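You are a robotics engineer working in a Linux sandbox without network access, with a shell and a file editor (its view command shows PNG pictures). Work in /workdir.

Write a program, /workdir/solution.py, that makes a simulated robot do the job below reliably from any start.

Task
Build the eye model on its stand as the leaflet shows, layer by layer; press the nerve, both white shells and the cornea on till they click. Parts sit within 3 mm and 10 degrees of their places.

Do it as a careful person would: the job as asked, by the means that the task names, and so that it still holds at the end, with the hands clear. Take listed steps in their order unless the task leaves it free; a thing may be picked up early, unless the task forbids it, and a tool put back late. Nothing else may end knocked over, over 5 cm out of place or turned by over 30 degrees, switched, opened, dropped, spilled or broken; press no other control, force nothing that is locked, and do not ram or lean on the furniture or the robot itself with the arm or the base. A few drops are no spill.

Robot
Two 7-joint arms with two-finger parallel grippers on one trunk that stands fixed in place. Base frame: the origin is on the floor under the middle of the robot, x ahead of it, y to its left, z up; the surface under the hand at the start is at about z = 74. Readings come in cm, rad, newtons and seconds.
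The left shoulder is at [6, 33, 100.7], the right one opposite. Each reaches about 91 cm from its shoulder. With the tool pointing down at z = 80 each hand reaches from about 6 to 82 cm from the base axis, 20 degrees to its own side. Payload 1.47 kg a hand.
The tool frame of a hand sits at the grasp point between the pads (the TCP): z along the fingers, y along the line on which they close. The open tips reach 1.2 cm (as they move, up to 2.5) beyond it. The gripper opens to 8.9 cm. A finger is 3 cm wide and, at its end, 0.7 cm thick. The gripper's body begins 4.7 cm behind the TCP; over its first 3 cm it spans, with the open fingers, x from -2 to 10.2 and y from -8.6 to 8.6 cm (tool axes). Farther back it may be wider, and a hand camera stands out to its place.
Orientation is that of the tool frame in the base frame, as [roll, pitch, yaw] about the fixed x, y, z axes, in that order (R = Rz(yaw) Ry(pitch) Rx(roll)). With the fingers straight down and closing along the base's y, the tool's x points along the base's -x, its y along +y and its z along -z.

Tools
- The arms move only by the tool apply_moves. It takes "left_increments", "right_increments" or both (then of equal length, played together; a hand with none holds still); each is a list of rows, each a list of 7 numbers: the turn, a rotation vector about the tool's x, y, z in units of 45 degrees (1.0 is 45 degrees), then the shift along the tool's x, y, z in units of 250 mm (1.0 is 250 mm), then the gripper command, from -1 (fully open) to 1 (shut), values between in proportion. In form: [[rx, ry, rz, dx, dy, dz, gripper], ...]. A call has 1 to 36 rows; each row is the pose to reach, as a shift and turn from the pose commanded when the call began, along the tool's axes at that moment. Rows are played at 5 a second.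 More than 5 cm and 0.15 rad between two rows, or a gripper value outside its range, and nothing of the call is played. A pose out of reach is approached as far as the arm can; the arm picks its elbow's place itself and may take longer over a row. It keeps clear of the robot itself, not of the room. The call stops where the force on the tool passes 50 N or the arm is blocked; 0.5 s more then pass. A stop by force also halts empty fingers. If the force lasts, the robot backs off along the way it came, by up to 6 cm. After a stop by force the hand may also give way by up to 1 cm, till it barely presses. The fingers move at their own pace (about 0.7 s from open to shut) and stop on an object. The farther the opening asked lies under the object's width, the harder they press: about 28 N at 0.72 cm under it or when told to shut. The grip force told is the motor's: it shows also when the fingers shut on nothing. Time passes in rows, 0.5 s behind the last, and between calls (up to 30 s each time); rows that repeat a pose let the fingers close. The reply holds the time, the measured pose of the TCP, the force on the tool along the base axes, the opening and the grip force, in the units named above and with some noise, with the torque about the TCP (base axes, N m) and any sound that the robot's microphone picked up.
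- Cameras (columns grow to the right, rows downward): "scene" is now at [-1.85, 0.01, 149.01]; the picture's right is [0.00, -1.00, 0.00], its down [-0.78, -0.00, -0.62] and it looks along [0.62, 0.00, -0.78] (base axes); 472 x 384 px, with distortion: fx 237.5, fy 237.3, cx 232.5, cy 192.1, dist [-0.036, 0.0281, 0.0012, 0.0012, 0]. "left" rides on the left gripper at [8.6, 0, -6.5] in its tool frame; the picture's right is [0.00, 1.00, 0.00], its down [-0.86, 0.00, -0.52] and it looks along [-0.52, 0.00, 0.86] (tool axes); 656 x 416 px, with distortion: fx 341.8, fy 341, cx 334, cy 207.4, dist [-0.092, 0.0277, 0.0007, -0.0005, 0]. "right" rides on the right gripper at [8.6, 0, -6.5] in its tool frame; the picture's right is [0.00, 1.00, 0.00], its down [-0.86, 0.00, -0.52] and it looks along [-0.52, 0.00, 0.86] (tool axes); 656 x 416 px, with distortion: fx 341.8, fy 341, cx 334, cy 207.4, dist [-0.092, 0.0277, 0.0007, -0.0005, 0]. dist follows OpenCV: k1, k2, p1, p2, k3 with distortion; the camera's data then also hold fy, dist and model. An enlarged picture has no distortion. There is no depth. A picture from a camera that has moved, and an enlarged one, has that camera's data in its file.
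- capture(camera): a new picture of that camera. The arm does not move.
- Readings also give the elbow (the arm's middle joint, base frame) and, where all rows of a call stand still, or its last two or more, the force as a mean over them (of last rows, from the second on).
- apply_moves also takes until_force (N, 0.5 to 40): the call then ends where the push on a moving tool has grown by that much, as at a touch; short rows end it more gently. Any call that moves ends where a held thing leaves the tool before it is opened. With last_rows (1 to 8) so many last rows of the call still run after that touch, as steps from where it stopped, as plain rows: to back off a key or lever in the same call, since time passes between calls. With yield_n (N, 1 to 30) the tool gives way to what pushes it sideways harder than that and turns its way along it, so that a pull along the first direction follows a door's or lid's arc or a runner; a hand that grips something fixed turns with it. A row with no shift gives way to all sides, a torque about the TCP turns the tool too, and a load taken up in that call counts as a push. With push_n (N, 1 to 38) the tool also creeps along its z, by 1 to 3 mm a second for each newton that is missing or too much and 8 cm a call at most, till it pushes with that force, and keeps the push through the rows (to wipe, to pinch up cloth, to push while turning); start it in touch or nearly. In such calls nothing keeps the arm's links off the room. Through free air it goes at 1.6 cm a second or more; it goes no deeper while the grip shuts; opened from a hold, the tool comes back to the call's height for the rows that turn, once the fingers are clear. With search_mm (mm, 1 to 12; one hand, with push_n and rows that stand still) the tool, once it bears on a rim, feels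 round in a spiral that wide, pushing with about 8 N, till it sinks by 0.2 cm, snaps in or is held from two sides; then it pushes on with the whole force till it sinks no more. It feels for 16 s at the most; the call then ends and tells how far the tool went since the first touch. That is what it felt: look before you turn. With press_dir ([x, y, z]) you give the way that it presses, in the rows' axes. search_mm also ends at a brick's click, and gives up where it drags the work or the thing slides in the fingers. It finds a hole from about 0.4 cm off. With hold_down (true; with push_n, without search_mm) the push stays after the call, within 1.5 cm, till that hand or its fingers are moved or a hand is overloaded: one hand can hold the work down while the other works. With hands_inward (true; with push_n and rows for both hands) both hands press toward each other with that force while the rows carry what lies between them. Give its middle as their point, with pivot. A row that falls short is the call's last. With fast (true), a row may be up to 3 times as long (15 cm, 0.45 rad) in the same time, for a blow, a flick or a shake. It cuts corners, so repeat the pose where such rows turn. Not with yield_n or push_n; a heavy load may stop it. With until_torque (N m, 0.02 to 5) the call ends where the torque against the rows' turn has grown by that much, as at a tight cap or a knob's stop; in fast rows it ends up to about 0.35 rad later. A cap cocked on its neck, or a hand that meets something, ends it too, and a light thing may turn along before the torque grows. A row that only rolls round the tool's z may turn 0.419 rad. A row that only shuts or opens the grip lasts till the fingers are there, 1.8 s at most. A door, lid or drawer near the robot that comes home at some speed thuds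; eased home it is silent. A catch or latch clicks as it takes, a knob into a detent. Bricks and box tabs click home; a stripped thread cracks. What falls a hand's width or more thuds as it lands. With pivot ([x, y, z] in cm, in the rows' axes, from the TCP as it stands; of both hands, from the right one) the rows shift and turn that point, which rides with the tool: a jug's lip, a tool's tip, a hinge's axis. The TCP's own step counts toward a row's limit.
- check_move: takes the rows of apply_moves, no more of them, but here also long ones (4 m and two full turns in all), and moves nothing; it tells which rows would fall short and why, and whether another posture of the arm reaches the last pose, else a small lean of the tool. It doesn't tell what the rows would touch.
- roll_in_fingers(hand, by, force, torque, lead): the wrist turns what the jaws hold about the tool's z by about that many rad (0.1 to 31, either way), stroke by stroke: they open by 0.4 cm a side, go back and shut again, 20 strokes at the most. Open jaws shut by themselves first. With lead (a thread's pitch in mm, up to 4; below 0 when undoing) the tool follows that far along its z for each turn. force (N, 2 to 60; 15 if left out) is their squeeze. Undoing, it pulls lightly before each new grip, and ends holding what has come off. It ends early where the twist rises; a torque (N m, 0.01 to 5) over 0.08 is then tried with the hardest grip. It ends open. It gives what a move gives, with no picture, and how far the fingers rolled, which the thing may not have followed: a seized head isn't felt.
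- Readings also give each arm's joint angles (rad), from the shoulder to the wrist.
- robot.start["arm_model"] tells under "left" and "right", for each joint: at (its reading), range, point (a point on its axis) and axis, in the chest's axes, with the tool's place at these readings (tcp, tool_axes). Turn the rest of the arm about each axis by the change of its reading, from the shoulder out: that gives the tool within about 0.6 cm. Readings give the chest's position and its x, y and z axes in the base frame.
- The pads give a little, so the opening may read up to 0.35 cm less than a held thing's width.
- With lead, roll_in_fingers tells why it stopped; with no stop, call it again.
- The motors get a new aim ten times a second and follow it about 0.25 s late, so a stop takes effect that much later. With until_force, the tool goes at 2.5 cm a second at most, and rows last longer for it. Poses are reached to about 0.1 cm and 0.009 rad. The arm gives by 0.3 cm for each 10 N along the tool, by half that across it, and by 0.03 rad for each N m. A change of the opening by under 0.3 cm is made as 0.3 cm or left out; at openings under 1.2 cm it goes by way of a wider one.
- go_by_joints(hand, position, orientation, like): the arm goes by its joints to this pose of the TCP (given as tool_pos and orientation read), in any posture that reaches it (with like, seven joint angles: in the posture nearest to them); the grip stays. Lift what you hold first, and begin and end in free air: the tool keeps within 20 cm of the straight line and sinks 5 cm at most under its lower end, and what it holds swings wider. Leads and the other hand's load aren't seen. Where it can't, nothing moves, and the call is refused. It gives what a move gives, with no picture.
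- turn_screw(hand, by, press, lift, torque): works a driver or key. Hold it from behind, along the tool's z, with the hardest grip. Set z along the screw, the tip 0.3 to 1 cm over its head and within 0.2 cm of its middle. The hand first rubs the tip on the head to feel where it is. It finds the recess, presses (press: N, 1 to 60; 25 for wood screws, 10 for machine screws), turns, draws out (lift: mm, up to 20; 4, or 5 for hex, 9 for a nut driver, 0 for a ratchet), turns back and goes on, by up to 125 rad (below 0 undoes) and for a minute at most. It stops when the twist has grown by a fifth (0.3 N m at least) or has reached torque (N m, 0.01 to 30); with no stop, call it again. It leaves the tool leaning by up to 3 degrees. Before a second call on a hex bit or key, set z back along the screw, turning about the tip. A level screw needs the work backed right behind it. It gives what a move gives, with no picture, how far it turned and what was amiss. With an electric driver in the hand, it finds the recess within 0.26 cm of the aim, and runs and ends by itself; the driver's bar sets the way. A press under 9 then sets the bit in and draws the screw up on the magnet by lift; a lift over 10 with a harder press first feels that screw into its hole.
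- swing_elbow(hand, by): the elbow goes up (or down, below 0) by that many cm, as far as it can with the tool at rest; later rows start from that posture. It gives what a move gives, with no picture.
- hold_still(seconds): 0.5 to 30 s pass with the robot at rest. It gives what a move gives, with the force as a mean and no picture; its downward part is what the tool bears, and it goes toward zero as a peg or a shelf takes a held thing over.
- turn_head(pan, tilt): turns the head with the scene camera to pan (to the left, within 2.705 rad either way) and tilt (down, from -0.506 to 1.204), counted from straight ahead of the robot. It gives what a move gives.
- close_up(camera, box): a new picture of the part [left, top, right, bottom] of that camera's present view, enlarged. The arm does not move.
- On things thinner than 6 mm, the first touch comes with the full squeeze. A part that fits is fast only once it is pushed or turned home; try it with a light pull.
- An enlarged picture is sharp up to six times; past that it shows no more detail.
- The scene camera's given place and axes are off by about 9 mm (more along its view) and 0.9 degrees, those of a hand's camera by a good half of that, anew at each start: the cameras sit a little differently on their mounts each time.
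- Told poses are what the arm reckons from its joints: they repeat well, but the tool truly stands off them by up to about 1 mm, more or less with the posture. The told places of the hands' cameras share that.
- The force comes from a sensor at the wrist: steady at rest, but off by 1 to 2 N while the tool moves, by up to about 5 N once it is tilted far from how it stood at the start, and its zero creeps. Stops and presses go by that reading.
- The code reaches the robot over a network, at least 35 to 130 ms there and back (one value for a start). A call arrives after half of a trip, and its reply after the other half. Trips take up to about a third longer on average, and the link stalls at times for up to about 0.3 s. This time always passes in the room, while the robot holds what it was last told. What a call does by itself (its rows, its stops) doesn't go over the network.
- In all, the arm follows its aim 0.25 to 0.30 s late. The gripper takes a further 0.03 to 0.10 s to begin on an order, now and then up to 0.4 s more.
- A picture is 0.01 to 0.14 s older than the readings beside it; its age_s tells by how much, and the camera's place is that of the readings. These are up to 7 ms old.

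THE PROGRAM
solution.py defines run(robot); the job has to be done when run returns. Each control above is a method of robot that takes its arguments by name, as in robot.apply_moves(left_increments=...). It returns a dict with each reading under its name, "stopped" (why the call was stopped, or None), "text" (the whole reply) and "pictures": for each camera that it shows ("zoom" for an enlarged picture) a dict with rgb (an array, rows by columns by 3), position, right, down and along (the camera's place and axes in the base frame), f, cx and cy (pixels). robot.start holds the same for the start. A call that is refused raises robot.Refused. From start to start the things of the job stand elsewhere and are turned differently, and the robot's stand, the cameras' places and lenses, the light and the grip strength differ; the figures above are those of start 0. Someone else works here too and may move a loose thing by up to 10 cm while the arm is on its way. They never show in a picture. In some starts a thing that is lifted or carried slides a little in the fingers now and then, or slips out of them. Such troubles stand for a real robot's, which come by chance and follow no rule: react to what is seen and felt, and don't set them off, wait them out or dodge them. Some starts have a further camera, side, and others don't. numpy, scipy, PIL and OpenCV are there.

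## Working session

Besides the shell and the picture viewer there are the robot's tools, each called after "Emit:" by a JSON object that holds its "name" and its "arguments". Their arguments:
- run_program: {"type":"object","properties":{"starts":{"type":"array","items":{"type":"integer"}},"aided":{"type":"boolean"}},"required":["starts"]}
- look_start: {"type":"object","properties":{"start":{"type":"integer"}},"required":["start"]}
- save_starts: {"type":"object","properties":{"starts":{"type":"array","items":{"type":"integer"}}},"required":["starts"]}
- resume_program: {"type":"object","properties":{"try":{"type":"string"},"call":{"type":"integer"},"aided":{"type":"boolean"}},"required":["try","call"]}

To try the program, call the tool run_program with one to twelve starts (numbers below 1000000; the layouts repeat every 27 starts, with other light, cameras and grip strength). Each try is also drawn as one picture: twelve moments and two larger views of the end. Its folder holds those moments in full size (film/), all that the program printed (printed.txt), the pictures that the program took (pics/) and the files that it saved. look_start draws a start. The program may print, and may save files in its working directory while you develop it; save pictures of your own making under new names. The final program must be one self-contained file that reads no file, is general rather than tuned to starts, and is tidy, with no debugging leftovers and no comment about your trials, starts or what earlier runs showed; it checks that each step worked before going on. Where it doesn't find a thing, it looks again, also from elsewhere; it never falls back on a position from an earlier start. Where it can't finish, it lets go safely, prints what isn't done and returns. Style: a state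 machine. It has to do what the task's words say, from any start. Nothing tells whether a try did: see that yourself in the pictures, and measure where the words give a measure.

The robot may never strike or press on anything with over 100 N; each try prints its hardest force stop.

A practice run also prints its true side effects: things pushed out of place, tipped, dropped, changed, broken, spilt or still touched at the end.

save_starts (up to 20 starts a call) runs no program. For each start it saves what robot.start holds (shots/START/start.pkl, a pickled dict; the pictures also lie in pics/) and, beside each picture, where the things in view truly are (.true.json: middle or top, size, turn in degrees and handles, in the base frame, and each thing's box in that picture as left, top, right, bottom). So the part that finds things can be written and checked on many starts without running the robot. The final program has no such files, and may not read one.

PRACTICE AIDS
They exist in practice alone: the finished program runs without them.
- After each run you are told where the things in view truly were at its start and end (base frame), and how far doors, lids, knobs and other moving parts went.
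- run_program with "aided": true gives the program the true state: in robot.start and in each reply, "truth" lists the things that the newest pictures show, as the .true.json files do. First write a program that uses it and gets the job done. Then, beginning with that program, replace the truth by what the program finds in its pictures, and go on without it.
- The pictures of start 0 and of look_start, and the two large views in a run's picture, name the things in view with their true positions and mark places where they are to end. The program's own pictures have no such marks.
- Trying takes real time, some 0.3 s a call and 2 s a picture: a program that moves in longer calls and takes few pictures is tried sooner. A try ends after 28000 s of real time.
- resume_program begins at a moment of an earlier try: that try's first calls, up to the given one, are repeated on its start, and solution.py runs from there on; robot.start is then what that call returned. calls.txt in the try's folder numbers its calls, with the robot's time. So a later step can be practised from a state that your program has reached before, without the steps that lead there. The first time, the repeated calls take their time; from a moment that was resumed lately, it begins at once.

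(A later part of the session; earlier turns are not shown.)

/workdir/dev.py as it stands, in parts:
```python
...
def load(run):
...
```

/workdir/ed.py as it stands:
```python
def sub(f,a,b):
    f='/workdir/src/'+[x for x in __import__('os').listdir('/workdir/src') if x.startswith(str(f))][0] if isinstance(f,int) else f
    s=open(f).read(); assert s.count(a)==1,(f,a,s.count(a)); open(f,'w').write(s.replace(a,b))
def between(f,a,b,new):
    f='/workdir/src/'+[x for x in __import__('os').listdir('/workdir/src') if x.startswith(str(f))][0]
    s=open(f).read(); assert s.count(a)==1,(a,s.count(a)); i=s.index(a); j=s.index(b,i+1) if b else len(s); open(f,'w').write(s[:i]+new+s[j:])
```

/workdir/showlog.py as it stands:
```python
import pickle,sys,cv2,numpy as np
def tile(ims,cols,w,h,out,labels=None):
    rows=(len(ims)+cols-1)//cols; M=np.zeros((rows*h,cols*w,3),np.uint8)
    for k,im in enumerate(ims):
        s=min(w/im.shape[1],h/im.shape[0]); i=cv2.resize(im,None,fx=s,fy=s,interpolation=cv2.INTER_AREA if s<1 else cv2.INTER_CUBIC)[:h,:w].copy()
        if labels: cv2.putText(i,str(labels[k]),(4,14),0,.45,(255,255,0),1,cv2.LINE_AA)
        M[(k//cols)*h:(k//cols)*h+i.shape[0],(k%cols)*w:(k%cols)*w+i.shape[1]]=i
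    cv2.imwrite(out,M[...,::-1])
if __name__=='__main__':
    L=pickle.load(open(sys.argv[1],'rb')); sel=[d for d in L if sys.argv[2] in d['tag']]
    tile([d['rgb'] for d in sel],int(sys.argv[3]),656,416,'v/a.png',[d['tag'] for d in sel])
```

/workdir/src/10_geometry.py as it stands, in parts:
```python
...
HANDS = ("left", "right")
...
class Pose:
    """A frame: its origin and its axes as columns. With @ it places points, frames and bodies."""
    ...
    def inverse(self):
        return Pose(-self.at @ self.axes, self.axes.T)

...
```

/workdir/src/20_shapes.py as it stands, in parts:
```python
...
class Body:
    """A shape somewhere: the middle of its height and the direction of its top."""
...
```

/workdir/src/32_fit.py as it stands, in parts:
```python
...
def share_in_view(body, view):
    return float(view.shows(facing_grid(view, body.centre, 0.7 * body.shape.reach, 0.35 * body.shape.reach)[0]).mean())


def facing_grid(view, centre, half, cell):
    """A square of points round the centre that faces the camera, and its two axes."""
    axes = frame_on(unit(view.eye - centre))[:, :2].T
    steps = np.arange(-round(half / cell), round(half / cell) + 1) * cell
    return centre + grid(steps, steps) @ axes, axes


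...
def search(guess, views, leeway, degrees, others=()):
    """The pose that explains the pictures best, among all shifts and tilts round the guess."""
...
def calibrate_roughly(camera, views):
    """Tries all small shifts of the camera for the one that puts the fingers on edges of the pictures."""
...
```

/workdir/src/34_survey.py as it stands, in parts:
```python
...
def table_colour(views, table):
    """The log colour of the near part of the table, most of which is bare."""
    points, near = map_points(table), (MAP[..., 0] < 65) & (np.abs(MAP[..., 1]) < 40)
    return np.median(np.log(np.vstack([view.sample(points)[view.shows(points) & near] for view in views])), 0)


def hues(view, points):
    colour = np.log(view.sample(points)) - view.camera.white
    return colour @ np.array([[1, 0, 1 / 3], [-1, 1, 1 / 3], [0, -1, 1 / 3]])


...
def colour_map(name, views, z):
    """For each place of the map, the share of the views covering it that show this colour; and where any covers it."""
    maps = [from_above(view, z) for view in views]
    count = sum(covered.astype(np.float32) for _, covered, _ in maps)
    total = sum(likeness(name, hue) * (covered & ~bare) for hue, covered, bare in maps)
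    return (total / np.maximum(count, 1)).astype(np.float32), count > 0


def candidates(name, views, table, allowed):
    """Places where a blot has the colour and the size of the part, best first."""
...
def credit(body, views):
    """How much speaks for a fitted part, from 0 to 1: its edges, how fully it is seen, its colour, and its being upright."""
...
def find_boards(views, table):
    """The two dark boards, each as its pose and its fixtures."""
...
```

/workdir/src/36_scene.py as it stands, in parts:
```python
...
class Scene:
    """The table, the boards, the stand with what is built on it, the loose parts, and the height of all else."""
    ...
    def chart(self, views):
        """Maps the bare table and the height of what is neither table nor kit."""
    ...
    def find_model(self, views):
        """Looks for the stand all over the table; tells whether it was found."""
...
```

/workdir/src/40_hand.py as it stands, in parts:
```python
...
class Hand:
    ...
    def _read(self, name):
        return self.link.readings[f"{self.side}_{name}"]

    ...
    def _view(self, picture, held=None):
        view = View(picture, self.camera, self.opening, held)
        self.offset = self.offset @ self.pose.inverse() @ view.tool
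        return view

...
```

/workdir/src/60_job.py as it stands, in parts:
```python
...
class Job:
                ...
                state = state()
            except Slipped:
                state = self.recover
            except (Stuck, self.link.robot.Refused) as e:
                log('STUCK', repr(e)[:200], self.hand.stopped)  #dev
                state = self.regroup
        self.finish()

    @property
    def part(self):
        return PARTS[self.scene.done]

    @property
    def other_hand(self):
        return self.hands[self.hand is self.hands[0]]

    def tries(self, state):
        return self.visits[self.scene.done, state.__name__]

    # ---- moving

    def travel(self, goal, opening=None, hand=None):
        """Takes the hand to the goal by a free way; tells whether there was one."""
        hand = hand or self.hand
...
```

```bash
cd /workdir && cat runs/010_start28/dev.txt | grep -v ' bear\|found' | cut -c1-200
```

```text
0 #0 > begin left
8 #2 > survey left
21 #18 model [64.62 -2.63 75.02] 0.82
28 #25 calibrated [9.03 -0.03 -6.49] 3 at [64.5 -2.6 75.1] t0 err [-0.18 0.08 -0.08] tilt 0
40 #34 calibrated [8.01 0.18 -5.72] 4 at [64.7 -2.6 75.1] t0 err [0.04 0.14 -0.05] tilt 0
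40 #34 boards [63.22 -21.55 74.80 -5.14] [62.42 16.16 74.80 4.83]
40 #34 > choose right
53 #36 > inspect left
58 #42 inspect nerve [0.33 -0.94 -0.01] 0.85 0.73 at [44.4 19.6 74.8] t90 err [-0.11 0.05 -0.02] tilt 90
58 #42 > pick left
58 #42 option 1.67
62 #45 grasp [1.40 0.00 1.95] [1.00 0.00 -0.00] [-0.00 0.01 -1.00] 127.28 3.00 [0.54 0.06 -0.23 2.50 0.02 0.59 -0.93]
62 #46 still [-0.00 0.01 -0.06] 0.86
67 #49 shut [0.08 -0.05 -0.01] 1.56 18.00 [-0.30 -0.10 0.30]
68 #50 > carry left
68 #51 held [1.34 0.01 1.99] [1.00 0.01 0.01] along 0.04 0.80 1.56
68 #51 > hand_over left
72 #54 held [1.33 0.01 1.99] [1.00 0.00 0.02] along 0.06 0.83 1.56
72 #54 offer [1.00 0.00 0.01] [0.18 0.60 -0.08 2.20 1.70 1.59 -2.79]
72 #54 > inspect right
80 #60 inspect nerve [0.01 0.01 1.00] 0.72 0.71 at [48.0 2.2 86.9] t1 err [0.13 0.18 -0.11] tilt 1
80 #60 > pick right
80 #60 option 5.16
90 #64 grasp [0.00 0.00 2.94] [-0.00 0.00 -1.00] [-0.01 -0.01 -1.00] 294.96 3.00 [0.84 0.30 -0.16 1.75 0.06 1.11 1.97]
90 #65 still [-0.07 0.02 -0.05] 0.80
95 #68 shut [-0.05 0.01 0.03] 1.56 27.60 [0.10 0.00 -0.30]
103 #72 > carry right
103 #73 held [-0.01 -0.01 3.10] [-0.03 0.00 -1.00] along 0.25 0.81 1.56
111 #76 place 0.27 0.00 [0.03 -0.01 -1.00] 47.94 [0.22 0.76 0.41 1.24 -0.32 1.18 -2.15]
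111 #76 > align right
111 #77 held [-0.01 -0.01 3.11] [-0.04 0.01 -1.00] along 0.18 0.86 1.56
111 #78 track [-0.01 0.07 -0.01] 0.89
113 #80 held [-0.02 -0.00 3.11] [-0.03 0.00 -1.00] along 0.11 0.83 1.56
113 #81 track [-0.04 -0.03 -0.03] 0.87
113 #82 guide stand [0.00 -0.01 0.00] [0.00 -0.01 -0.01] 0.87
114 #84 held [-0.02 -0.00 3.11] [-0.04 0.00 -1.00] along 0.14 0.87 1.56
116 #85 > lower right
119 #87 lowered [0.05 -0.02 0.04] [0.10 -0.50 1.90] False
124 #91 seated [0.03 -0.05 0.04] False
127 #93 > verify right
131 #101 track [0.04 0.01 0.02] 0.89
131 #101 verify nerve [0.03 -0.06 0.11] 0.11 0.81 at [64.8 -2.6 77.7] t0 err [0.06 0.14 -0.10] tilt 0
131 #101 > press right
134 #104 track [-0.01 -0.01 -0.00] 0.90
138 #106 touch [0.06 0.03 0.15] [0.00 0.00 -1.00]
147 #113 pressed [0.02 -0.05 0.03] True
148 #114 > verify right
152 #122 track [-0.00 0.00 0.01] 0.89
152 #122 verify nerve [0.04 -0.04 -0.01] 0.11 0.80 at [64.8 -2.5 77.6] t0 err [0.06 0.15 -0.12] tilt 0
152 #122 > accept right
152 #122 > choose right
156 #124 > inspect left
162 #130 inspect back shell [0.00 -0.00 1.00] 0.88 0.88 at [64.7 22.1 76.5] t0 err [-0.19 -0.04 0.03] tilt 0
162 #130 > pick left
162 #130 option 0.26
166 #133 grasp [0.00 0.00 2.75] [0.00 -0.00 -1.00] [-0.00 0.00 -1.00] 40.60 7.30 [0.16 0.57 0.03 1.65 -0.02 0.93 -2.42]
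166 #134 still [0.01 -0.01 -0.03] 0.87
172 #137 shut [-0.04 -0.03 0.02] 5.80 22.30 [-0.30 -0.20 0.80]
173 #138 > carry left
173 #139 held [-0.04 0.01 2.79] [-0.00 -0.00 -1.00] along 0.01 0.84 5.80
176 #141 place 0.12 0.00 [0.00 0.00 -1.00] 41.22 [0.47 0.89 0.15 0.88 -0.12 1.38 -2.38]
176 #141 > align left
176 #142 held [-0.04 0.01 2.79] [-0.00 -0.00 -1.00] along 0.02 0.82 5.76
176 #143 track [-0.19 -0.13 -0.01] 0.81
177 #145 held [-0.04 0.01 2.79] [-0.00 -0.00 -1.00] along 0.01 0.85 5.76
177 #146 track [-0.00 -0.03 -0.01] 0.78
177 #147 guide nerve [0.10 0.01 0.00] [0.09 0.01 0.01] 0.81
179 #149 held [-0.04 0.01 2.79] [-0.00 -0.00 -1.00] along -0.00 0.84 5.76
180 #150 > lower left
183 #152 lowered [0.02 -0.02 0.57] [-0.60 0.30 0.10] True
192 #159 seated [-0.05 0.04 0.21] False
196 #161 > verify left
199 #169 track [0.04 0.04 -0.03] 0.79
199 #169 verify back shell [0.01 0.02 0.26] 0.17 0.83 at [64.6 -2.6 81.2] t0 err [-0.13 0.00 0.03] tilt 0
199 #169 > press left
202 #172 track [-0.04 -0.01 0.02] 0.83
206 #174 touch [0.01 0.02 0.06] [0.00 0.00 -1.00]
219 #184 pressed [-0.01 0.05 -0.06] True
220 #185 > verify left
224 #193 track [0.05 0.00 -0.01] 0.78
224 #193 verify back shell [-0.01 -0.01 0.14] 0.17 0.84 at [64.6 -2.6 81.1] t0 err [-0.15 0.06 0.03] tilt 0
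224 #193 > accept left
224 #193 > choose left
224 #193 > inspect left
230 #199 inspect choroid [0.01 0.00 1.00] 0.86 0.85 at [69.4 8.6 76.2] t1 err [-0.21 -0.05 0.01] tilt 0
230 #199 > pick left
230 #199 option 2.80
233 #202 grasp [-0.00 -0.00 3.02] [0.00 0.00 -1.00] [-0.01 -0.00 -1.00] 50.91 6.60 [0.29 0.90 0.13 1.09 -0.10 1.16 -2.21]
233 #203 still [-0.03 0.03 -0.00] 0.89
239 #206 shut [-0.02 -0.02 0.00] 5.24 27.00 [-0.30 0.20 0.30]
240 #207 > carry left
240 #208 held [-0.04 0.01 3.03] [0.02 0.00 -1.00] along 0.04 0.84 5.24
242 #210 place 3.04 0.32 [-0.02 -0.00 -1.00] 51.06 [0.46 0.90 0.20 0.82 -0.14 1.44 -2.19]
242 #210 > align left
242 #211 held [-0.05 0.01 3.04] [0.02 -0.00 -1.00] along 0.06 0.84 5.24
242 #212 track [-0.04 -0.04 0.12] 0.75
244 #214 held [-0.05 0.01 3.05] [0.02 -0.00 -1.00] along 0.02 0.79 5.24
244 #215 track [0.03 -0.01 -0.08] 0.72
244 #216 guide back shell [0.08 0.00 0.00] [0.04 -0.01 0.07] 0.77
246 #218 held [-0.03 0.01 3.04] [0.01 0.00 -1.00] along -0.04 0.82 5.24
247 #219 > lower left
250 #221 lowered [0.03 -0.03 0.01] [-0.20 0.00 0.00] False
250 #221 seated [0.03 -0.03 0.01] False
253 #223 > verify left
256 #231 track [0.02 0.03 -0.00] 0.71
256 #231 verify choroid [0.12 0.01 0.16] 0.58 0.74 at [64.6 -2.6 81.9] t1 err [-0.18 -0.01 0.09] tilt 0
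256 #231 > accept left
256 #231 > choose left
260 #233 > inspect right
265 #239 inspect retina [-0.00 0.00 1.00] 0.92 0.92 at [69.2 -17.6 76.1] t0 err [0.02 0.12 -0.15] tilt 0
265 #239 > pick right
265 #239 option 3.31
269 #242 grasp [0.00 -0.00 3.06] [-0.00 -0.00 -1.00] [0.00 -0.00 -1.00] 43.76 6.00 [0.07 0.77 0.24 1.35 -0.19 1.04 -2.28]
269 #243 still [0.00 0.00 0.03] 0.92
275 #246 shut [-0.09 -0.03 0.06] 4.56 27.40 [0.00 -0.50 2.30]
276 #247 > carry right
276 #248 held [0.13 0.00 3.13] [0.00 -0.00 -1.00] along -0.12 0.90 4.56
279 #250 place 2.72 0.33 [-0.00 0.00 -1.00] 47.30 [0.29 0.74 0.32 1.11 -0.23 1.32 -2.20]
279 #250 > align right
279 #251 held [0.12 0.00 3.15] [0.00 0.00 -1.00] along 0.01 0.92 4.48
279 #252 track [0.20 0.09 -0.02] 0.55
281 #254 held [0.13 0.00 3.14] [0.00 -0.00 -1.00] along -0.01 0.91 4.48
281 #255 track [-0.00 -0.01 -0.00] 0.74
281 #256 guide choroid [-0.18 0.06 0.00] [-0.18 0.07 0.01] 0.79
284 #258 held [0.14 0.00 3.14] [0.00 0.00 -1.00] along -0.01 0.92 4.48
285 #259 > lower right
289 #261 lowered [0.03 0.01 0.01] [0.40 -0.20 1.80] False
289 #261 seated [0.03 0.01 0.01] False
292 #263 > verify right
297 #271 track [0.01 0.02 0.04] 0.72
297 #271 verify retina [0.01 0.01 -0.02] 2.29 0.75 at [64.7 -2.5 82.0] t2 err [0.15 0.09 -0.06] tilt 0
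297 #271 > accept right
297 #271 > choose right
297 #271 > inspect right
303 #277 inspect vitreous [-0.00 0.01 1.00] 0.76 0.75 at [63.3 -17.1 76.0] t1 err [0.07 0.01 -0.18] tilt 0
303 #277 > pick right
303 #277 option 7.53
308 #280 grasp [0.00 0.00 2.62] [-0.00 -0.00 -1.00] [0.00 -0.01 -1.00] 45.78 5.30 [0.07 0.58 0.24 1.68 -0.18 0.91 -2.24]
308 #281 still [0.03 0.07 0.03] 0.78
313 #284 shut [-0.10 -0.03 0.03] 3.80 18.50 [0.50 -0.10 -0.50]
315 #285 > carry right
315 #286 held [-0.06 0.01 2.64] [-0.02 -0.01 -1.00] along -0.00 0.66 3.80
317 #288 place 7.71 0.94 [0.01 -0.01 -1.00] 47.93 [0.30 0.74 0.31 1.12 -0.24 1.31 -2.20]
317 #288 > align right
317 #289 held [-0.10 -0.00 2.65] [-0.01 -0.00 -1.00] along 0.09 0.61 3.80
317 #290 track [-0.00 -0.01 -0.01] 0.66
318 #292 held [-0.07 0.00 2.65] [-0.01 -0.00 -1.00] along -0.02 0.71 3.80
318 #293 track [-0.02 0.03 -0.04] 0.69
318 #294 guide retina [-0.02 0.07 0.00] [-0.04 0.08 0.03] 0.93
320 #296 held [-0.05 0.00 2.65] [-0.02 -0.01 -1.00] along 0.02 0.76 3.80
322 #297 > lower right
324 #299 lowered [-0.05 0.08 0.04] [-0.10 0.70 -0.30] False
324 #299 seated [-0.05 0.08 0.04] False
328 #301 > verify right
332 #309 track [0.00 -0.02 0.04] 0.72
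332 #309 verify vitreous [-0.02 0.00 -0.02] 0.19 0.83 at [64.7 -2.5 82.3] t0 err [0.11 0.09 -0.09] tilt 0
332 #309 > accept right
332 #309 > choose right
332 #309 > inspect right
332 #310 STUCK Refused('row 1 steps farther than a row can; nothing moved') None
332 #310 > regroup right
332 #310 STUCK Refused('row 1 steps farther than a row can; nothing moved') None
332 #310 > regroup right
332 #310 STUCK Refused('row 1 steps farther than a row can; nothing moved') None
332 #310 > regroup right
332 #310 STUCK Refused('row 1 steps farther than a row can; nothing moved') None
332 #310 > regroup right
332 #310 STUCK Refused('row 1 steps farther than a row can; nothing moved') None
332 #310 > regroup right
332 #310 STUCK Refused('row 1 steps farther than a row can; nothing moved') None
```

```bash
cd /workdir && cat dev.py && cat t14.py && ls runs/010_start27/pics | head -30
```

```text
import glob,pickle,sys,time
for _f in sorted(glob.glob('/workdir/src/*.py')): exec(compile(open(_f).read(),_f,'exec'))
from showlog import tile
log=lambda *a:None; error=lambda b:""
np.set_printoptions(suppress=True,linewidth=200,precision=2)
NAMES={'model stand':'stand','choroid cup':'choroid','retina cup':'retina','vitreous body':'vitreous','model lens':'lens','ciliary ring':'ring','iris disc':'iris','optic nerve':'nerve','back sclera shell':'back shell','front sclera shell':'front shell','cornea':'cornea'}
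def entries(run):
    with open(f'/workdir/runs/{run}/log.pkl','rb') as f:
        while True:
            try: yield pickle.load(f)
            except (EOFError,pickle.UnpicklingError): return
def load(run):
    cams={h:Camera() for h in HANDS}; views=[]; T={}
    for e in entries(run):
        r=e['reply']
        for t in r.get('truth') or []: T.setdefault(NAMES.get(t['name'],t['name']),t)
        if e['call'] in('capture','close_up'):
            h=e['kw']['camera']; d=r['pictures'][h if e['call']=='capture' else 'zoom']
            v=View(d,cams[h],e['read'][h+'_opening']); v.rgb=d['rgb']; v.tag=e['tag']; v.side=h; v.n=e['n']; v.wide=e['call']=='capture'; v.truth={NAMES.get(t['name'],t['name']):t for t in r.get('truth') or []}; views.append(v)
    return views,cams,T
def draw(v,bodies,k=1,cols=((0,255,0),(255,0,255),(0,255,255),(255,255,0))):
    im=cv2.resize(v.rgb,None,fx=k,fy=k,interpolation=cv2.INTER_CUBIC)
    for i,b in enumerate(bodies):
        P=b.edges(v.eye,.15)[0] if hasattr(b,'edges') else b
        for u in (v.project(P)+.5)*k-.5: cv2.circle(im,(int(u[0]*16),int(u[1]*16)),18,cols[i%len(cols)],-1,cv2.LINE_AA,4)
    return im
RUNS5=[f'005_start{s}' for s in (27,28,29,30,31,32,34,36,37,38,39,40)]
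def load5(run):
    views,cams,T=load(run); M=pickle.load(open('/workdir/mounts5.pkl','rb'))
    for h in HANDS: cams[h].mount=Pose(*M[run,h])
    return views,cams,T
def loadba(run):
    views,cams,T=load(run); M=pickle.load(open('/workdir/ba3.pkl','rb'))
    for h in HANDS: cams[h].mount=Pose(*M[run,h][:2])
    for v in views:
        off=M[run,v.side][2]; k=0 if v.tag[:7]=='survey0' else 1 if v.tag[:7]=='survey1' else 2; v.tool=v.tool.shifted(off[:3]+off[3+3*k:6+3*k])
    return views,cams,T
def facing(v,b,half,size=400,dots=True):
    P,ax=facing_grid(v,b.centre,half,2*half/size); im=np.clip(v.sample(P)-14,0,255).astype(np.uint8).copy()
    if dots:
        E=b.edges(v.eye,.15)[0]; t=unit(v.eye-b.centre); F=(E-b.centre)@ax.T*(norm(v.eye-b.centre)/((v.eye-E)@t))[:,None]/(2*half/size)+len(P)//2
        for u in F: cv2.circle(im,(int(u[1]*16),int(u[0]*16)),20,(0,255,0),-1,cv2.LINE_AA,4)
    return im
def whiten(views,cams):
    for h in HANDS:
        vs=[v for v in views if v.side==h and v.wide and 'survey' in v.tag]; P=map_points(74)
        cams[h].white=table_colour(vs,74.0)
    return [v for v in views if v.wide and 'survey' in v.tag]
from dev import *
import dev
st=pickle.load(open('shots/0/start.pkl','rb'))
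class R: start=st
P5=pickle.load(open('poses5.pkl','rb'))
for run in RUNS5[int(sys.argv[1])::2]:
    views,cams,T=load(run); W=whiten(views,cams)
    for h in HANDS: calibrate_roughly(cams[h],[v for v in W if v.side==h])
    t0=time.time(); S=Scene(); ok=S.find_model(W); S.boards=find_boards(W,74); S.chart(W); S.find_parts(W,[p.name for p in PARTS]); S.chart(W); t1=time.time()
    o=['stand %.1f'%norm(S.on_stand('stand').centre-T['stand']['centre'])]
    for p in PARTS:
        e=norm(S.loose[p.name].centre-T[p.name]['centre']) if p.name in S.loose else 99
        if e>.7: o.append('%s ERR %.1f'%(p.name,e))
    for p,f in S.boards:
        tr=T[HANDS[FIXTURES.index(f)]+' model board']; o.append('B %.1f %.0f'%(norm(level(p.at-tr['centre'])),heading(p.axes[:,0])-tr['yaw']-90))
    S.loose={p.name:Body(p.name,*P5[run,p.name][:2]) for p in PARTS}; H=[Hand(Link(R),s) for s in HANDS]
    for p in PARTS:
        b=S.loose[p.name]; h=min(H,key=lambda h:norm(h.shoulder-b.centre)); C=[]; dev.log=lambda *a:C.append(a[1])
        g=next(grasps(S,h,p,b),None); dev.log=lambda *a:None
        if g:
            held=g[0].inverse()@b; pl=next(placements(S,h,p,held,S.seat(p),p.drop),None); pr=min(next(pressings(S,k,p),(99,))[0] for k in H)
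            if C[0]>10 or p is NERVE or pr>3: o.append('%s t%.0f c%.0f l%.0f r%.0f %s pr%.0f'%(p.name[:3],b.tilt(),C[0],angle(g[0].axes[:,2],-UP),angle(held.axis,-UP),'p%.0f'%pl[0] if pl else 'h%.1f'%(p.shape.height/2-held.centre@held.axis),pr))
        else: o.append(p.name+' NONE')
        del S.loose[p.name]; S.done+=1
    print(run[9:],'|'.join(o),'%.0fs %.0fs'%(t1-t0,time.time()-t1),flush=True)
000_left.json
000_left.png
000_right.json
000_right.png
000_scene.json
000_scene.png
000_side.json
000_side.png
006_left.json
006_left.png
009_left.json
009_left.png
015_right.json
015_right.png
018_right.json
018_right.png
025_zoom.json
025_zoom.png
028_zoom.json
028_zoom.png
029_left.json
029_left.png
035_zoom.json
035_zoom.png
039_zoom.json
039_zoom.png
040_right.json
040_right.png
047_zoom.json
047_zoom.png
```

```bash
cd /workdir && for s in 30 32; do echo == $s; cat runs/010_start$s/dev.txt | grep -v ' bear\|STUCK\|regroup\| > \| held \| option' | cut -c1-170; done
```

```text
== 30
19 #18 model [88.84 -13.72 75.28] 0.17
19 #18 model [60.44 -2.29 75.13] 0.82
27 #25 calibrated [8.31 -0.25 -5.97] 3 at [60.5 -2.2 75.2] t0 err [0.14 0.00 0.01] tilt 0
38 #34 calibrated [8.34 0.18 -6.46] 4 at [60.5 -2.4 75.2] t0 err [0.06 -0.16 -0.04] tilt 0
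38 #34 found nerve 0.66 at [59.3 16.5 75.6] t90 err [0.13 -0.01 -0.04] tilt 90
38 #34 found choroid 0.65 at [75.5 16.2 76.0] t0 err [0.24 0.01 -0.19] tilt 0
38 #34 found retina 0.71 at [63.4 -29.0 75.9] t2 err [0.11 -0.13 -0.30] tilt 0
38 #34 found iris 0.73 at [66.5 13.2 75.8] t3 err [0.17 -0.03 -0.04] tilt 0
38 #34 found ring 0.61 at [68.0 21.4 75.5] t2 err [0.02 -0.08 0.19] tilt 0
38 #34 found front shell 0.78 at [72.2 -29.1 76.1] t0 err [0.17 -0.14 -0.01] tilt 0
38 #34 found back shell 0.80 at [76.6 25.2 76.7] t1 err [0.04 -0.04 0.19] tilt 0
38 #34 found vitreous 0.64 at [67.2 -17.2 76.4] t1 err [-0.11 0.00 0.22] tilt 0
38 #34 found lens 0.78 at [61.6 -17.2 76.0] t4 err [0.03 -0.14 0.03] tilt 0
38 #34 found cornea 0.67 at [64.8 -22.2 76.1] t6 err [-0.38 -0.06 0.60] tilt 0
38 #34 boards [67.67 -21.71 74.80 -0.28] [67.43 17.86 74.80 -1.82]
61 #42 inspect nerve [0.81 0.59 0.00] 0.81 0.69 at [59.3 16.6 75.6] t90 err [0.09 0.06 -0.04] tilt 90
65 #45 grasp [-1.40 0.00 1.95] [-1.00 -0.00 -0.00] [0.00 0.00 -1.00] 54.31 2.30 [0.58 0.47 -0.28 1.90 0.17 0.80 -2.31]
65 #46 still [0.00 -0.01 0.03] 0.81
70 #49 shut [0.04 0.02 -0.08] 1.57 17.70 [-0.10 0.10 -0.10]
81 #55 offer [-1.00 -0.00 -0.00] [0.32 0.38 -0.21 2.28 1.71 1.58 0.50]
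87 #61 inspect nerve [-0.01 -0.00 1.00] 0.74 0.73 at [48.1 1.8 93.9] t1 err [0.07 -0.21 -0.02] tilt 0
91 #64 grasp [0.00 0.00 2.94] [-0.00 0.00 -1.00] [0.01 0.00 -1.00] 39.74 3.00 [0.77 0.23 -0.09 1.64 0.01 1.26 -2.46]
91 #65 still [0.00 0.04 -0.00] 0.76
96 #68 shut [0.04 -0.02 0.02] 1.57 28.10 [0.20 -0.30 0.00]
111 #76 place 0.26 0.00 [0.03 -0.00 -1.00] 49.69 [0.66 0.59 -0.19 1.48 0.10 1.06 -2.34]
111 #78 track [-0.02 -0.02 0.01] 0.86
112 #81 track [-0.03 0.01 0.01] 0.82
112 #82 guide stand [0.00 0.00 0.00] [0.01 0.00 -0.01] 0.82
118 #87 lowered [0.01 0.02 0.01] [2.30 -1.60 2.00] False
126 #93 seated [0.01 -0.06 0.02] False
132 #103 track [0.01 0.02 -0.02] 0.87
132 #103 verify nerve [0.03 -0.07 0.12] 0.12 0.81 at [60.5 -2.4 77.8] t0 err [0.06 -0.12 -0.05] tilt 0
135 #106 track [0.00 -0.01 -0.00] 0.87
139 #108 touch [0.04 0.04 0.18] [0.00 0.00 -1.00]
146 #114 pressed [-0.08 -0.04 0.06] True
151 #123 track [0.00 0.01 0.00] 0.87
151 #123 verify nerve [0.05 -0.04 0.01] 0.22 0.79 at [60.5 -2.4 77.6] t0 err [0.08 -0.18 -0.06] tilt 0
162 #132 inspect back shell [-0.00 -0.00 1.00] 0.92 0.92 at [76.7 25.2 76.6] t0 err [0.05 0.04 0.05] tilt 0
166 #135 grasp [0.22 0.00 2.74] [-0.13 0.00 -0.99] [0.12 0.07 -0.99] 38.04 7.30 [0.24 0.92 -0.19 1.10 0.08 1.02 -2.51]
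166 #136 still [0.01 0.02 -0.03] 0.91
172 #139 shut [0.01 -0.02 0.08] 5.89 27.40 [-0.20 0.30 0.30]
176 #143 place 0.79 0.00 [0.14 0.02 -0.99] 45.11 [0.68 0.57 -0.09 1.42 -0.05 1.05 -2.34]
176 #145 track [0.09 0.14 0.05] 0.83
177 #148 track [-0.02 0.00 -0.01] 0.81
177 #149 guide nerve [0.07 0.02 0.00] [0.12 0.03 -0.09] 0.83
183 #154 lowered [-0.03 -0.02 0.20] [-0.60 -1.60 3.40] False
189 #159 seated [-0.06 -0.04 0.25] False
196 #169 track [0.01 -0.01 0.00] 0.79
196 #169 verify back shell [-0.02 0.04 0.22] 0.27 0.72 at [60.5 -2.2 81.3] t0 err [0.10 0.03 0.11] tilt 0
199 #172 track [-0.02 0.00 -0.04] 0.85
203 #174 touch [-0.03 0.02 0.08] [0.00 0.00 -1.00]
213 #182 pressed [-0.11 0.06 -0.05] True
218 #191 track [0.05 -0.01 0.05] 0.80
218 #191 verify back shell [-0.03 0.02 0.07] 0.33 0.67 at [60.5 -2.2 81.2] t0 err [0.12 0.00 0.07] tilt 0
224 #197 inspect choroid [-0.01 -0.01 1.00] 0.84 0.84 at [75.3 16.1 76.2] t0 err [0.05 -0.05 0.02] tilt 0
227 #200 grasp [-0.00 -0.00 3.02] [-0.00 -0.00 -1.00] [0.01 0.01 -1.00] 43.83 6.60 [0.27 1.10 -0.08 0.74 0.07 1.30 -2.40]
227 #201 still [-0.04 0.05 0.02] 0.91
232 #204 shut [-0.01 -0.02 0.03] 5.18 27.10 [0.10 0.40 0.10]
236 #208 place 2.47 0.30 [-0.00 0.00 -1.00] 42.88 [0.57 0.67 0.00 1.20 -0.00 1.28 -2.40]
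236 #210 track [-0.01 0.00 0.02] 0.72
238 #213 track [-0.02 -0.00 -0.05] 0.81
238 #214 guide back shell [0.04 0.02 0.00] [-0.00 0.02 0.07] 0.87
244 #219 lowered [0.01 0.00 0.03] [-0.40 0.20 0.00] False
244 #219 seated [0.01 0.00 0.03] False
251 #229 track [0.02 0.02 0.02] 0.71
251 #229 verify choroid [0.02 -0.01 0.10] 0.18 0.90 at [60.6 -2.2 81.9] t0 err [0.06 -0.02 0.10] tilt 0
259 #237 inspect retina [-0.00 -0.00 1.00] 0.93 0.93 at [63.3 -29.0 76.1] t0 err [-0.01 -0.11 -0.06] tilt 0
263 #240 grasp [0.00 0.00 3.06] [-0.00 -0.00 -1.00] [0.00 0.00 -1.00] 48.85 6.00 [0.08 0.50 -0.02 1.77 0.01 0.87 -2.29]
263 #241 still [-0.02 0.02 -0.00] 0.93
268 #244 shut [-0.00 0.02 -0.01] 4.54 26.40 [-0.30 -0.10 0.20]
272 #248 place 3.60 0.43 [-0.01 0.00 -1.00] 49.35 [0.40 0.58 0.16 1.35 -0.08 1.23 -2.24]
272 #250 track [-0.16 -0.15 -0.12] 0.48
289 #267 model [87.36 -11.65 80.25] 0.25
289 #267 model [60.49 -2.30 78.60] 0.69
289 #267 found iris 0.73 at [66.5 13.2 75.7] t3 err [0.18 -0.01 -0.11] tilt 0
289 #267 found ring 0.62 at [68.0 21.4 75.6] t1 err [-0.04 -0.07 0.30] tilt 0
289 #267 found front shell 0.80 at [72.2 -29.1 76.1] t0 err [0.15 -0.11 0.03] tilt 0
289 #267 found vitreous 0.74 at [67.4 -17.3 76.1] t1 err [0.13 -0.09 -0.13] tilt 0
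289 #267 found lens 0.78 at [61.6 -17.2 76.0] t5 err [0.03 -0.14 0.03] tilt 0
289 #267 found cornea 0.75 at [64.7 -21.9 76.4] t5 err [-0.46 0.23 0.94] tilt 0
289 #267 boards [67.82 -21.76 74.76 -0.44] [67.71 17.60 74.76 -3.34]
300 #270 place 3.61 0.43 [-0.01 0.00 -1.00] 49.27 [0.36 0.59 0.22 1.33 -0.12 1.24 -2.21]
300 #272 track [-0.00 -0.05 0.01] 0.73
302 #275 track [-0.06 -0.02 -0.07] 0.71
302 #276 guide choroid [0.07 0.00 0.00] [0.00 0.03 0.11] 0.86
308 #281 lowered [0.02 0.04 0.07] [0.20 -0.10 0.10] False
308 #281 seated [0.02 0.04 0.07] False
314 #291 track [0.03 0.00 0.00] 0.68
314 #291 verify retina [0.06 -0.01 0.02] 0.19 0.93 at [60.5 -2.4 82.1] t0 err [0.00 -0.17 -0.00] tilt 0
320 #297 inspect vitreous [-0.01 0.01 1.00] 0.74 0.74 at [67.3 -17.3 76.1] t1 err [0.00 -0.12 -0.09] tilt 0
325 #300 grasp [0.00 0.00 2.62] [-0.00 -0.00 -1.00] [0.01 -0.01 -1.00] 44.66 5.30 [0.15 0.69 0.14 1.48 -0.12 0.98 -2.30]
325 #301 still [-0.03 0.01 -0.01] 0.75
330 #304 shut [-0.00 -0.00 -0.01] 3.84 26.90 [0.30 0.00 -0.10]
333 #308 place 7.74 0.94 [0.01 0.00 -1.00] 49.49 [0.33 0.56 0.26 1.39 -0.15 1.20 -2.19]
333 #310 track [0.03 -0.01 0.04] 0.76
335 #313 track [-0.04 0.01 -0.01] 0.74
335 #314 guide retina [0.07 0.01 0.00] [0.08 0.01 -0.03] 0.90
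337 #317 no reach [47.55 -1.83 80.07] 1 [0.34 0.56 0.23 1.56 -0.16 0.96 -2.19]
337 #318 no reach [47.55 -1.83 80.07] 2 [0.34 0.56 0.23 1.56 -0.16 0.96 -2.19]
337 #319 no reach [47.56 -1.82 80.07] 1 [0.34 0.56 0.23 1.56 -0.16 0.96 -2.19]
337 #320 no reach [47.56 -1.82 80.07] 2 [0.34 0.56 0.23 1.56 -0.16 0.96 -2.19]
337 #321 no reach [47.54 -1.83 80.07] 1 [0.34 0.56 0.23 1.56 -0.16 0.96 -2.19]
337 #322 no reach [47.54 -1.83 80.07] 2 [0.34 0.56 0.23 1.56 -0.16 0.96 -2.19]
337 #323 no reach [47.58 -1.80 80.07] 1 [0.34 0.56 0.23 1.56 -0.16 0.96 -2.19]
337 #324 no reach [47.58 -1.80 80.07] 2 [0.34 0.56 0.23 1.56 -0.16 0.96 -2.19]
337 #325 no reach [47.52 -1.84 80.07] 1 [0.34 0.56 0.23 1.56 -0.16 0.96 -2.19]
337 #326 no reach [47.52 -1.84 80.07] 2 [0.34 0.56 0.23 1.56 -0.16 0.96 -2.19]
337 #327 no reach [47.51 -1.84 80.07] 1 [0.34 0.56 0.23 1.56 -0.16 0.96 -2.19]
337 #328 no reach [47.51 -1.84 80.07] 2 [0.34 0.56 0.23 1.56 -0.16 0.96 -2.19]
337 #329 no reach [47.49 -1.84 80.07] 1 [0.34 0.56 0.23 1.56 -0.16 0.96 -2.19]
337 #330 no reach [47.49 -1.84 80.07] 2 [0.34 0.56 0.23 1.56 -0.16 0.96 -2.19]
337 #331 no reach [47.47 -1.84 80.07] 1 [0.34 0.56 0.23 1.56 -0.16 0.96 -2.19]
337 #332 no reach [47.47 -1.84 80.07] 2 [0.34 0.56 0.23 1.56 -0.16 0.96 -2.19]
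== 32
20 #18 model [80.12 -12.06 75.32] 0.22
20 #18 model [47.72 7.06 75.40] 0.85
27 #25 calibrated [9.26 0.30 -7.17] 3 at [47.9 7.0 75.4] t0 err [0.01 0.02 0.17] tilt 0
38 #34 calibrated [8.92 0.04 -7.15] 2 at [48.1 7.0 75.2] t0 err [0.18 -0.02 0.03] tilt 0
38 #34 found nerve 0.66 at [61.7 21.7 75.5] t89 err [0.09 0.02 -0.05] tilt 90
38 #34 found choroid 0.58 at [66.7 16.8 75.5] t24 err [0.38 -0.06 -0.26] tilt 27
38 #34 found retina 0.79 at [65.3 -11.1 76.0] t1 err [0.24 -0.06 -0.15] tilt 0
38 #34 found iris 0.80 at [55.8 21.8 75.9] t3 err [0.06 0.02 0.13] tilt 0
38 #34 found ring 0.67 at [53.6 27.9 75.5] t6 err [0.10 0.01 0.21] tilt 0
38 #34 found front shell 0.87 at [49.0 -13.7 76.2] t4 err [0.13 -0.00 -0.10] tilt 3
38 #34 found back shell 0.83 at [65.7 30.2 76.7] t1 err [0.08 -0.01 0.22] tilt 0
38 #34 found vitreous 0.67 at [54.7 -2.8 76.4] t1 err [0.10 -0.01 0.21] tilt 0
38 #34 found lens 0.81 at [50.0 -6.3 76.1] t2 err [0.15 -0.01 0.09] tilt 0
38 #34 found cornea 0.78 at [48.4 -2.8 75.5] t4 err [0.15 -0.06 -0.00] tilt 0
38 #34 boards [56.45 26.42 74.80 0.02] [56.14 -10.61 74.80 1.69]
60 #42 inspect nerve [0.94 -0.35 -0.00] 0.86 0.73 at [61.6 21.8 75.6] t90 err [-0.02 0.09 0.05] tilt 90
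64 #45 grasp [1.41 0.00 2.10] [1.00 0.00 -0.00] [-0.00 0.00 -1.00] 170.82 3.00 [0.76 0.56 -0.64 1.85 0.43 0.87 -0.45]
64 #46 still [-0.10 -0.12 -0.00] 0.91
70 #49 shut [0.02 0.02 0.02] 1.51 19.60 [-0.20 0.10 0.00]
77 #54 offer [1.00 -0.00 0.02] [0.17 0.60 -0.07 2.20 1.70 1.59 -2.81]
85 #60 inspect nerve [0.01 0.02 1.00] 0.71 0.71 at [48.0 1.9 86.9] t1 err [0.12 0.03 -0.04] tilt 1
94 #64 grasp [-0.00 0.00 2.94] [-0.00 0.00 -1.00] [-0.01 -0.02 -1.00] 280.07 3.00 [1.21 0.35 -0.59 1.73 0.20 1.14 1.61]
94 #65 still [-0.06 0.07 -0.04] 0.78
100 #68 shut [0.02 0.01 -0.01] 1.56 22.30 [-0.50 -0.60 -0.40]
117 #76 place 0.08 0.00 [0.00 0.01 -1.00] 43.49 [0.69 0.44 0.08 1.70 -0.04 1.00 -2.36]
117 #78 track [0.01 -0.00 -0.00] 0.88
118 #81 track [-0.03 0.02 -0.03] 0.82
118 #82 guide stand [-0.01 -0.01 0.00] [-0.00 -0.01 -0.01] 0.82
124 #87 lowered [0.00 0.05 0.11] [-0.10 -0.10 1.80] False
130 #91 seated [-0.02 -0.00 0.10] False
137 #101 track [-0.00 -0.01 0.04] 0.87
137 #101 verify nerve [0.05 -0.03 0.13] 0.18 0.79 at [48.1 7.0 77.8] t0 err [0.20 -0.05 0.03] tilt 0
141 #104 track [-0.02 0.01 -0.04] 0.88
144 #106 touch [0.06 0.03 0.14] [0.00 0.00 -1.00]
153 #112 pressed [-0.08 -0.04 0.04] True
158 #121 track [0.01 -0.02 0.04] 0.87
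158 #121 verify nerve [0.05 -0.01 0.01] 0.15 0.78 at [48.1 7.0 77.7] t0 err [0.19 -0.04 0.01] tilt 0
167 #129 inspect back shell [-0.00 -0.00 1.00] 0.90 0.90 at [65.6 30.3 76.7] t0 err [-0.01 0.05 0.20] tilt 0
171 #132 grasp [0.00 0.00 2.75] [-0.00 0.00 -1.00] [0.00 0.00 -1.00] 47.73 7.30 [0.08 0.56 -0.04 1.66 0.02 0.92 -2.32]
171 #133 still [-0.00 0.00 -0.02] 0.90
176 #136 shut [-0.02 0.02 -0.03] 5.83 27.90 [-0.10 0.30 0.00]
180 #140 place 0.13 0.00 [-0.01 0.00 -1.00] 41.71 [0.32 0.15 0.24 2.00 -0.04 1.01 -2.38]
180 #142 track [-0.12 0.07 0.16] 0.84
182 #145 track [-0.01 -0.03 -0.03] 0.82
182 #146 guide nerve [0.05 0.03 0.00] [0.12 0.04 -0.12] 0.80
188 #151 lowered [-0.02 -0.02 0.16] [-0.60 0.50 3.40] False
193 #155 seated [-0.00 0.01 0.17] False
200 #165 track [-0.02 0.01 0.00] 0.77
200 #165 verify back shell [0.05 0.01 0.18] 0.23 0.80 at [47.9 7.0 81.4] t0 err [-0.06 0.02 0.23] tilt 0
204 #168 track [-0.00 0.01 -0.00] 0.86
208 #170 touch [0.07 -0.01 0.05] [0.00 0.00 -1.00]
217 #177 pressed [-0.06 0.01 -0.10] True
222 #186 track [-0.02 -0.00 0.01] 0.77
222 #186 verify back shell [0.02 0.02 0.06] 0.27 0.80 at [47.9 7.0 81.3] t0 err [-0.01 0.03 0.21] tilt 0
230 #192 inspect choroid [0.26 -0.38 0.89] 0.92 0.87 at [66.3 16.9 76.0] t27 err [-0.05 0.04 0.24] tilt 27
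236 #195 grasp [0.55 0.00 3.01] [0.13 -0.00 -0.99] [-0.19 0.28 -0.94] 143.85 6.60 [0.45 0.98 -0.21 0.95 -0.04 1.49 -0.66]
236 #196 still [0.05 -0.10 -0.04] 0.95
243 #199 shut [0.02 0.08 -0.10] 5.23 27.30 [0.00 0.10 0.70]
248 #203 place 5.17 0.54 [-0.13 -0.05 -0.99] 47.93 [0.27 0.21 0.24 1.89 0.06 1.13 -2.31]
248 #205 track [0.06 0.02 0.02] 0.80
250 #208 track [-0.02 -0.01 -0.04] 0.81
250 #209 guide back shell [0.02 0.02 0.00] [-0.01 0.01 0.06] 0.85
257 #214 lowered [0.01 -0.02 -0.02] [0.00 0.10 0.10] False
257 #214 seated [0.01 -0.02 -0.02] False
263 #224 track [-0.02 -0.02 0.04] 0.75
263 #224 verify choroid [0.02 -0.05 0.15] 0.37 0.86 at [47.9 6.9 82.1] t0 err [-0.10 -0.06 0.34] tilt 0
272 #232 inspect retina [-0.00 0.00 1.00] 0.90 0.90 at [65.3 -11.0 76.2] t0 err [0.16 -0.01 -0.04] tilt 0
276 #235 grasp [0.00 -0.00 3.06] [-0.00 -0.00 -1.00] [0.00 -0.00 -1.00] 50.41 6.00 [0.53 0.70 -0.23 1.46 0.17 1.00 -2.36]
276 #236 still [0.01 0.01 -0.01] 0.92
281 #239 shut [-0.10 -0.05 -0.09] 4.51 27.10 [-0.50 -0.40 0.10]
285 #243 place 2.49 0.30 [-0.00 0.00 -1.00] 43.57 [0.85 0.39 -0.10 1.64 0.04 1.12 -2.40]
285 #245 track [0.05 0.01 -0.09] 0.43
301 #261 model [47.99 7.00 78.71] 0.74
301 #261 found iris 0.79 at [55.7 21.8 75.9] t4 err [0.04 0.03 0.12] tilt 0
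301 #261 found ring 0.70 at [53.5 27.9 75.5] t4 err [0.04 -0.01 0.25] tilt 0
301 #261 found front shell 0.87 at [49.0 -13.7 76.2] t4 err [0.11 0.00 -0.11] tilt 3
301 #261 found vitreous 0.66 at [54.7 -2.8 76.4] t0 err [0.07 -0.02 0.22] tilt 0
301 #261 found lens 0.82 at [49.9 -6.3 76.1] t3 err [0.13 -0.01 0.10] tilt 0
301 #261 found cornea 0.72 at [48.4 -2.8 75.5] t6 err [0.13 -0.07 0.02] tilt 0
301 #261 boards [56.75 26.34 74.83 -0.13] [56.26 -10.65 74.83 1.49]
314 #264 place 2.51 0.30 [-0.01 -0.00 -1.00] 43.58 [0.79 0.40 -0.04 1.61 0.02 1.14 -2.39]
314 #266 track [0.09 -0.03 -0.05] 0.73
315 #269 track [-0.00 0.03 -0.04] 0.76
315 #270 guide choroid [0.07 -0.01 0.00] [0.02 -0.01 0.08] 0.87
323 #275 lowered [0.05 -0.03 -0.05] [-0.30 -0.10 0.50] False
323 #275 seated [0.05 -0.03 -0.05] False
330 #285 track [-0.02 -0.03 0.03] 0.73
330 #285 verify retina [0.06 0.04 -0.01] 0.18 0.93 at [48.1 7.0 82.2] t0 err [0.10 0.01 0.06] tilt 0
336 #291 inspect vitreous [0.01 -0.00 1.00] 0.61 0.61 at [54.7 -2.8 76.2] t1 err [0.13 0.02 0.03] tilt 0
341 #294 grasp [0.00 -0.00 2.62] [-0.00 0.00 -1.00] [-0.01 0.00 -1.00] 46.63 5.30 [0.65 0.50 -0.11 1.78 0.07 0.87 -2.38]
341 #295 still [0.02 -0.01 -0.01] 0.65
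347 #298 shut [0.12 0.01 -0.02] 3.84 27.30 [-0.80 -0.50 0.10]
351 #303 place 6.62 0.82 [-0.00 0.00 -1.00] 43.45 [0.78 0.39 -0.02 1.63 0.02 1.12 -2.40]
351 #305 track [0.03 0.02 0.01] 0.77
352 #308 track [0.00 0.02 -0.03] 0.75
352 #309 guide retina [0.00 0.00 0.00] [0.00 0.00 0.00] 0.00
```

```bash
cd /workdir && cat > /tmp/e1.py <<'E'
from ed import *
sub(40,'''    @property
    def pose(self):
        return Pose(self._read("tool_pos"), Rotation.from_euler("xyz", self._read("orientation")).as_matrix()) @ self.offset
''','''    @property
    def told(self):
        return Pose(self._read("tool_pos"), Rotation.from_euler("xyz", self._read("orientation")).as_matrix())

    @property
    def pose(self):
        return self.told @ self.offset
''')
sub(40,"self.offset = self.offset @ self.pose.inverse() @ view.tool","self.offset = self.told.inverse() @ view.tool")
E
PYTHONPATH=. python /tmp/e1.py
cat > t16.py <<'E'
from dev import *
views,cams,T=load('010_start27')
W=[v for v in views if v.wide][:5]
print([(v.n,v.side) for v in W])
ims=[v.rgb for v in W if v.n<19]
cv2.imwrite('/tmp/a.png',cv2.cvtColor(np.vstack([np.hstack(ims[:2]),np.hstack(ims[2:4])]),cv2.COLOR_RGB2BGR))
E
python t16.py
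```

```text
[(5, 'left'), (8, 'left'), (13, 'right'), (16, 'right'), (25, 'left')]
```

View /tmp/a.png

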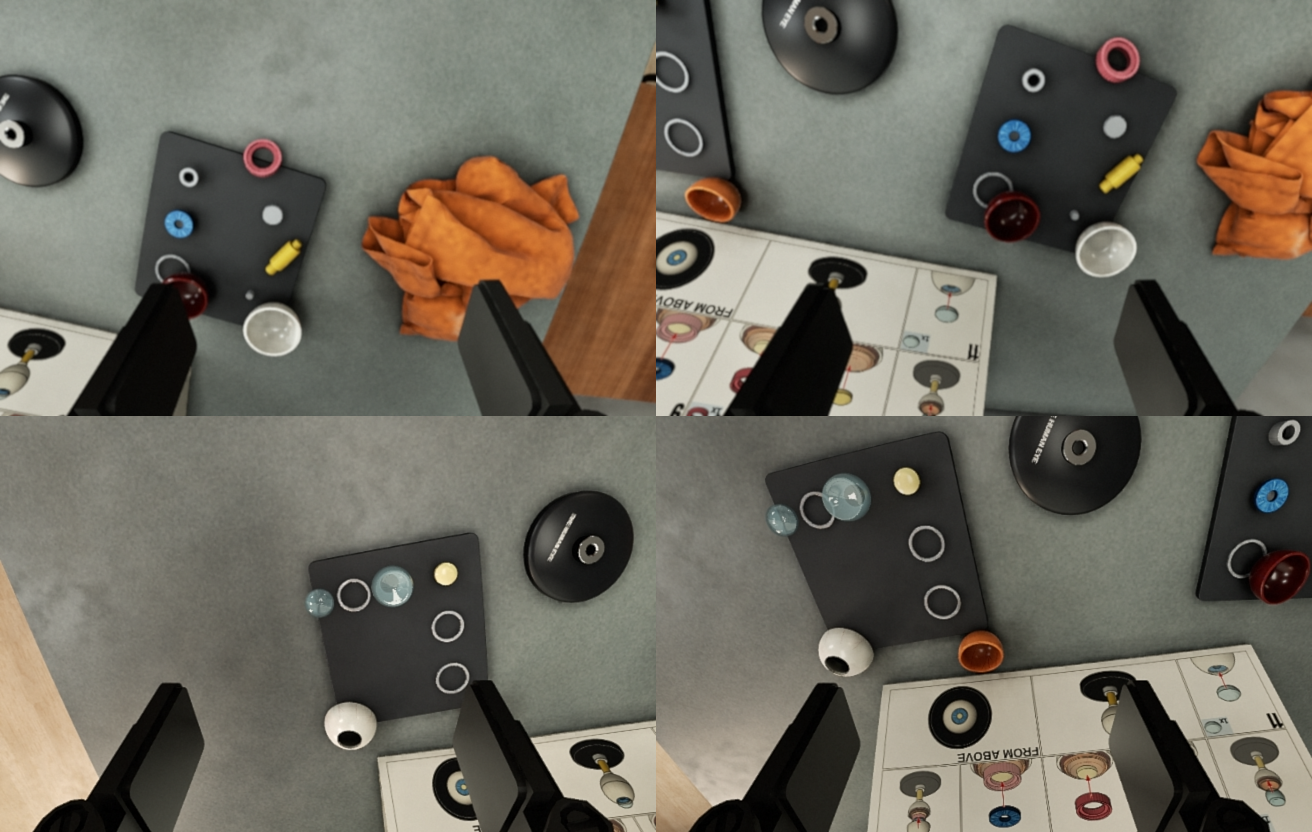

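```bash
cd /workdir && cat > t16.py <<'E'
from dev import *
import dev
views,cams,T=load('010_start27')
W=[v for v in views if v.wide and v.n<19]
for h in HANDS:
    own=[v for v in W if v.side==h]; calibrate_roughly(cams[h],own); cams[h].white=table_colour(own,74); print(cams[h].white)
S=Scene(); S.find_model(W); S.boards=find_boards(W,74); S.chart(W)
for n in('back shell','front shell'):
    print(n,T[n]['centre'],candidates(n,W,74,S.in_front),candidates(n,W,74,True))
    b=Body(n,T[n]['centre'])
    for v in W:
        if share_in_view(b,v)>.5:
            P=facing_grid(v,b.centre,2,.1)[0]; H=hues(v,P).reshape(-1,3); print(np.percentile(H,[10,50,90],axis=0).T.ravel())
    f=search(b,W,2.5,180); print(f.centre,f.support,credit(f,W))
ims=[colour_map('back shell',W,76)[0],S.in_front.astype(float),S.bare.astype(float),S.heights/27]
cv2.imwrite('/tmp/a.png',(np.vstack([np.hstack([i[::-1,::-1] for i in ims[k:k+2]]) for k in(0,2)])*255).astype(np.uint8))
E
python t16.py
```

```text
[4.91 4.88 4.79]
[4.77 4.77 4.69]
back shell [66.4, 24.8, 76.5] [array([ 65.25, -28.75,  76.  ]), array([ 63., -65.,  76.]), array([ 83.25, -30.  ,  76.  ]), array([96. , 24.5, 76. ]), array([ 71.75, -23.5 ,  76.  ])] [array([ 65.25, -28.75,  76.  ]), array([ 63., -65.,  76.]), array([ 92.75, -36.5 ,  76.  ]), array([ 83.25, -30.  ,  76.  ]), array([ 72.75, -23.75,  76.  ])]
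[-0.03 -0.03 -0.02 -0.03  0.01  0.02  0.09  0.23  0.46]
[-0.04 -0.03 -0.02 -0.03  0.    0.03 -0.01  0.17  0.43]
[66.18 24.9  76.6 ] 0.7217106159616384 0.37687927650854286
front shell [66.0, -29.2, 75.8] [array([ 65.25, -28.75,  76.  ]), array([ 63., -65.,  76.]), array([ 83.25, -30.  ,  76.  ]), array([96.25, 24.5 , 76.  ]), array([ 71.75, -23.5 ,  76.  ])] [array([ 65.25, -28.75,  76.  ]), array([ 63., -65.,  76.]), array([ 92.75, -36.5 ,  76.  ]), array([ 83.25, -30.  ,  76.  ]), array([96.25, 24.5 , 76.  ])]
[ 0.02  0.03  0.05 -0.02 -0.    0.03 -1.65  0.61  0.73]
[ 0.02  0.03  0.04 -0.02  0.01  0.06 -1.28  0.46  0.65]
[ 65.99 -28.92  75.85] 0.7596910224412019 0.7452585163061615
```

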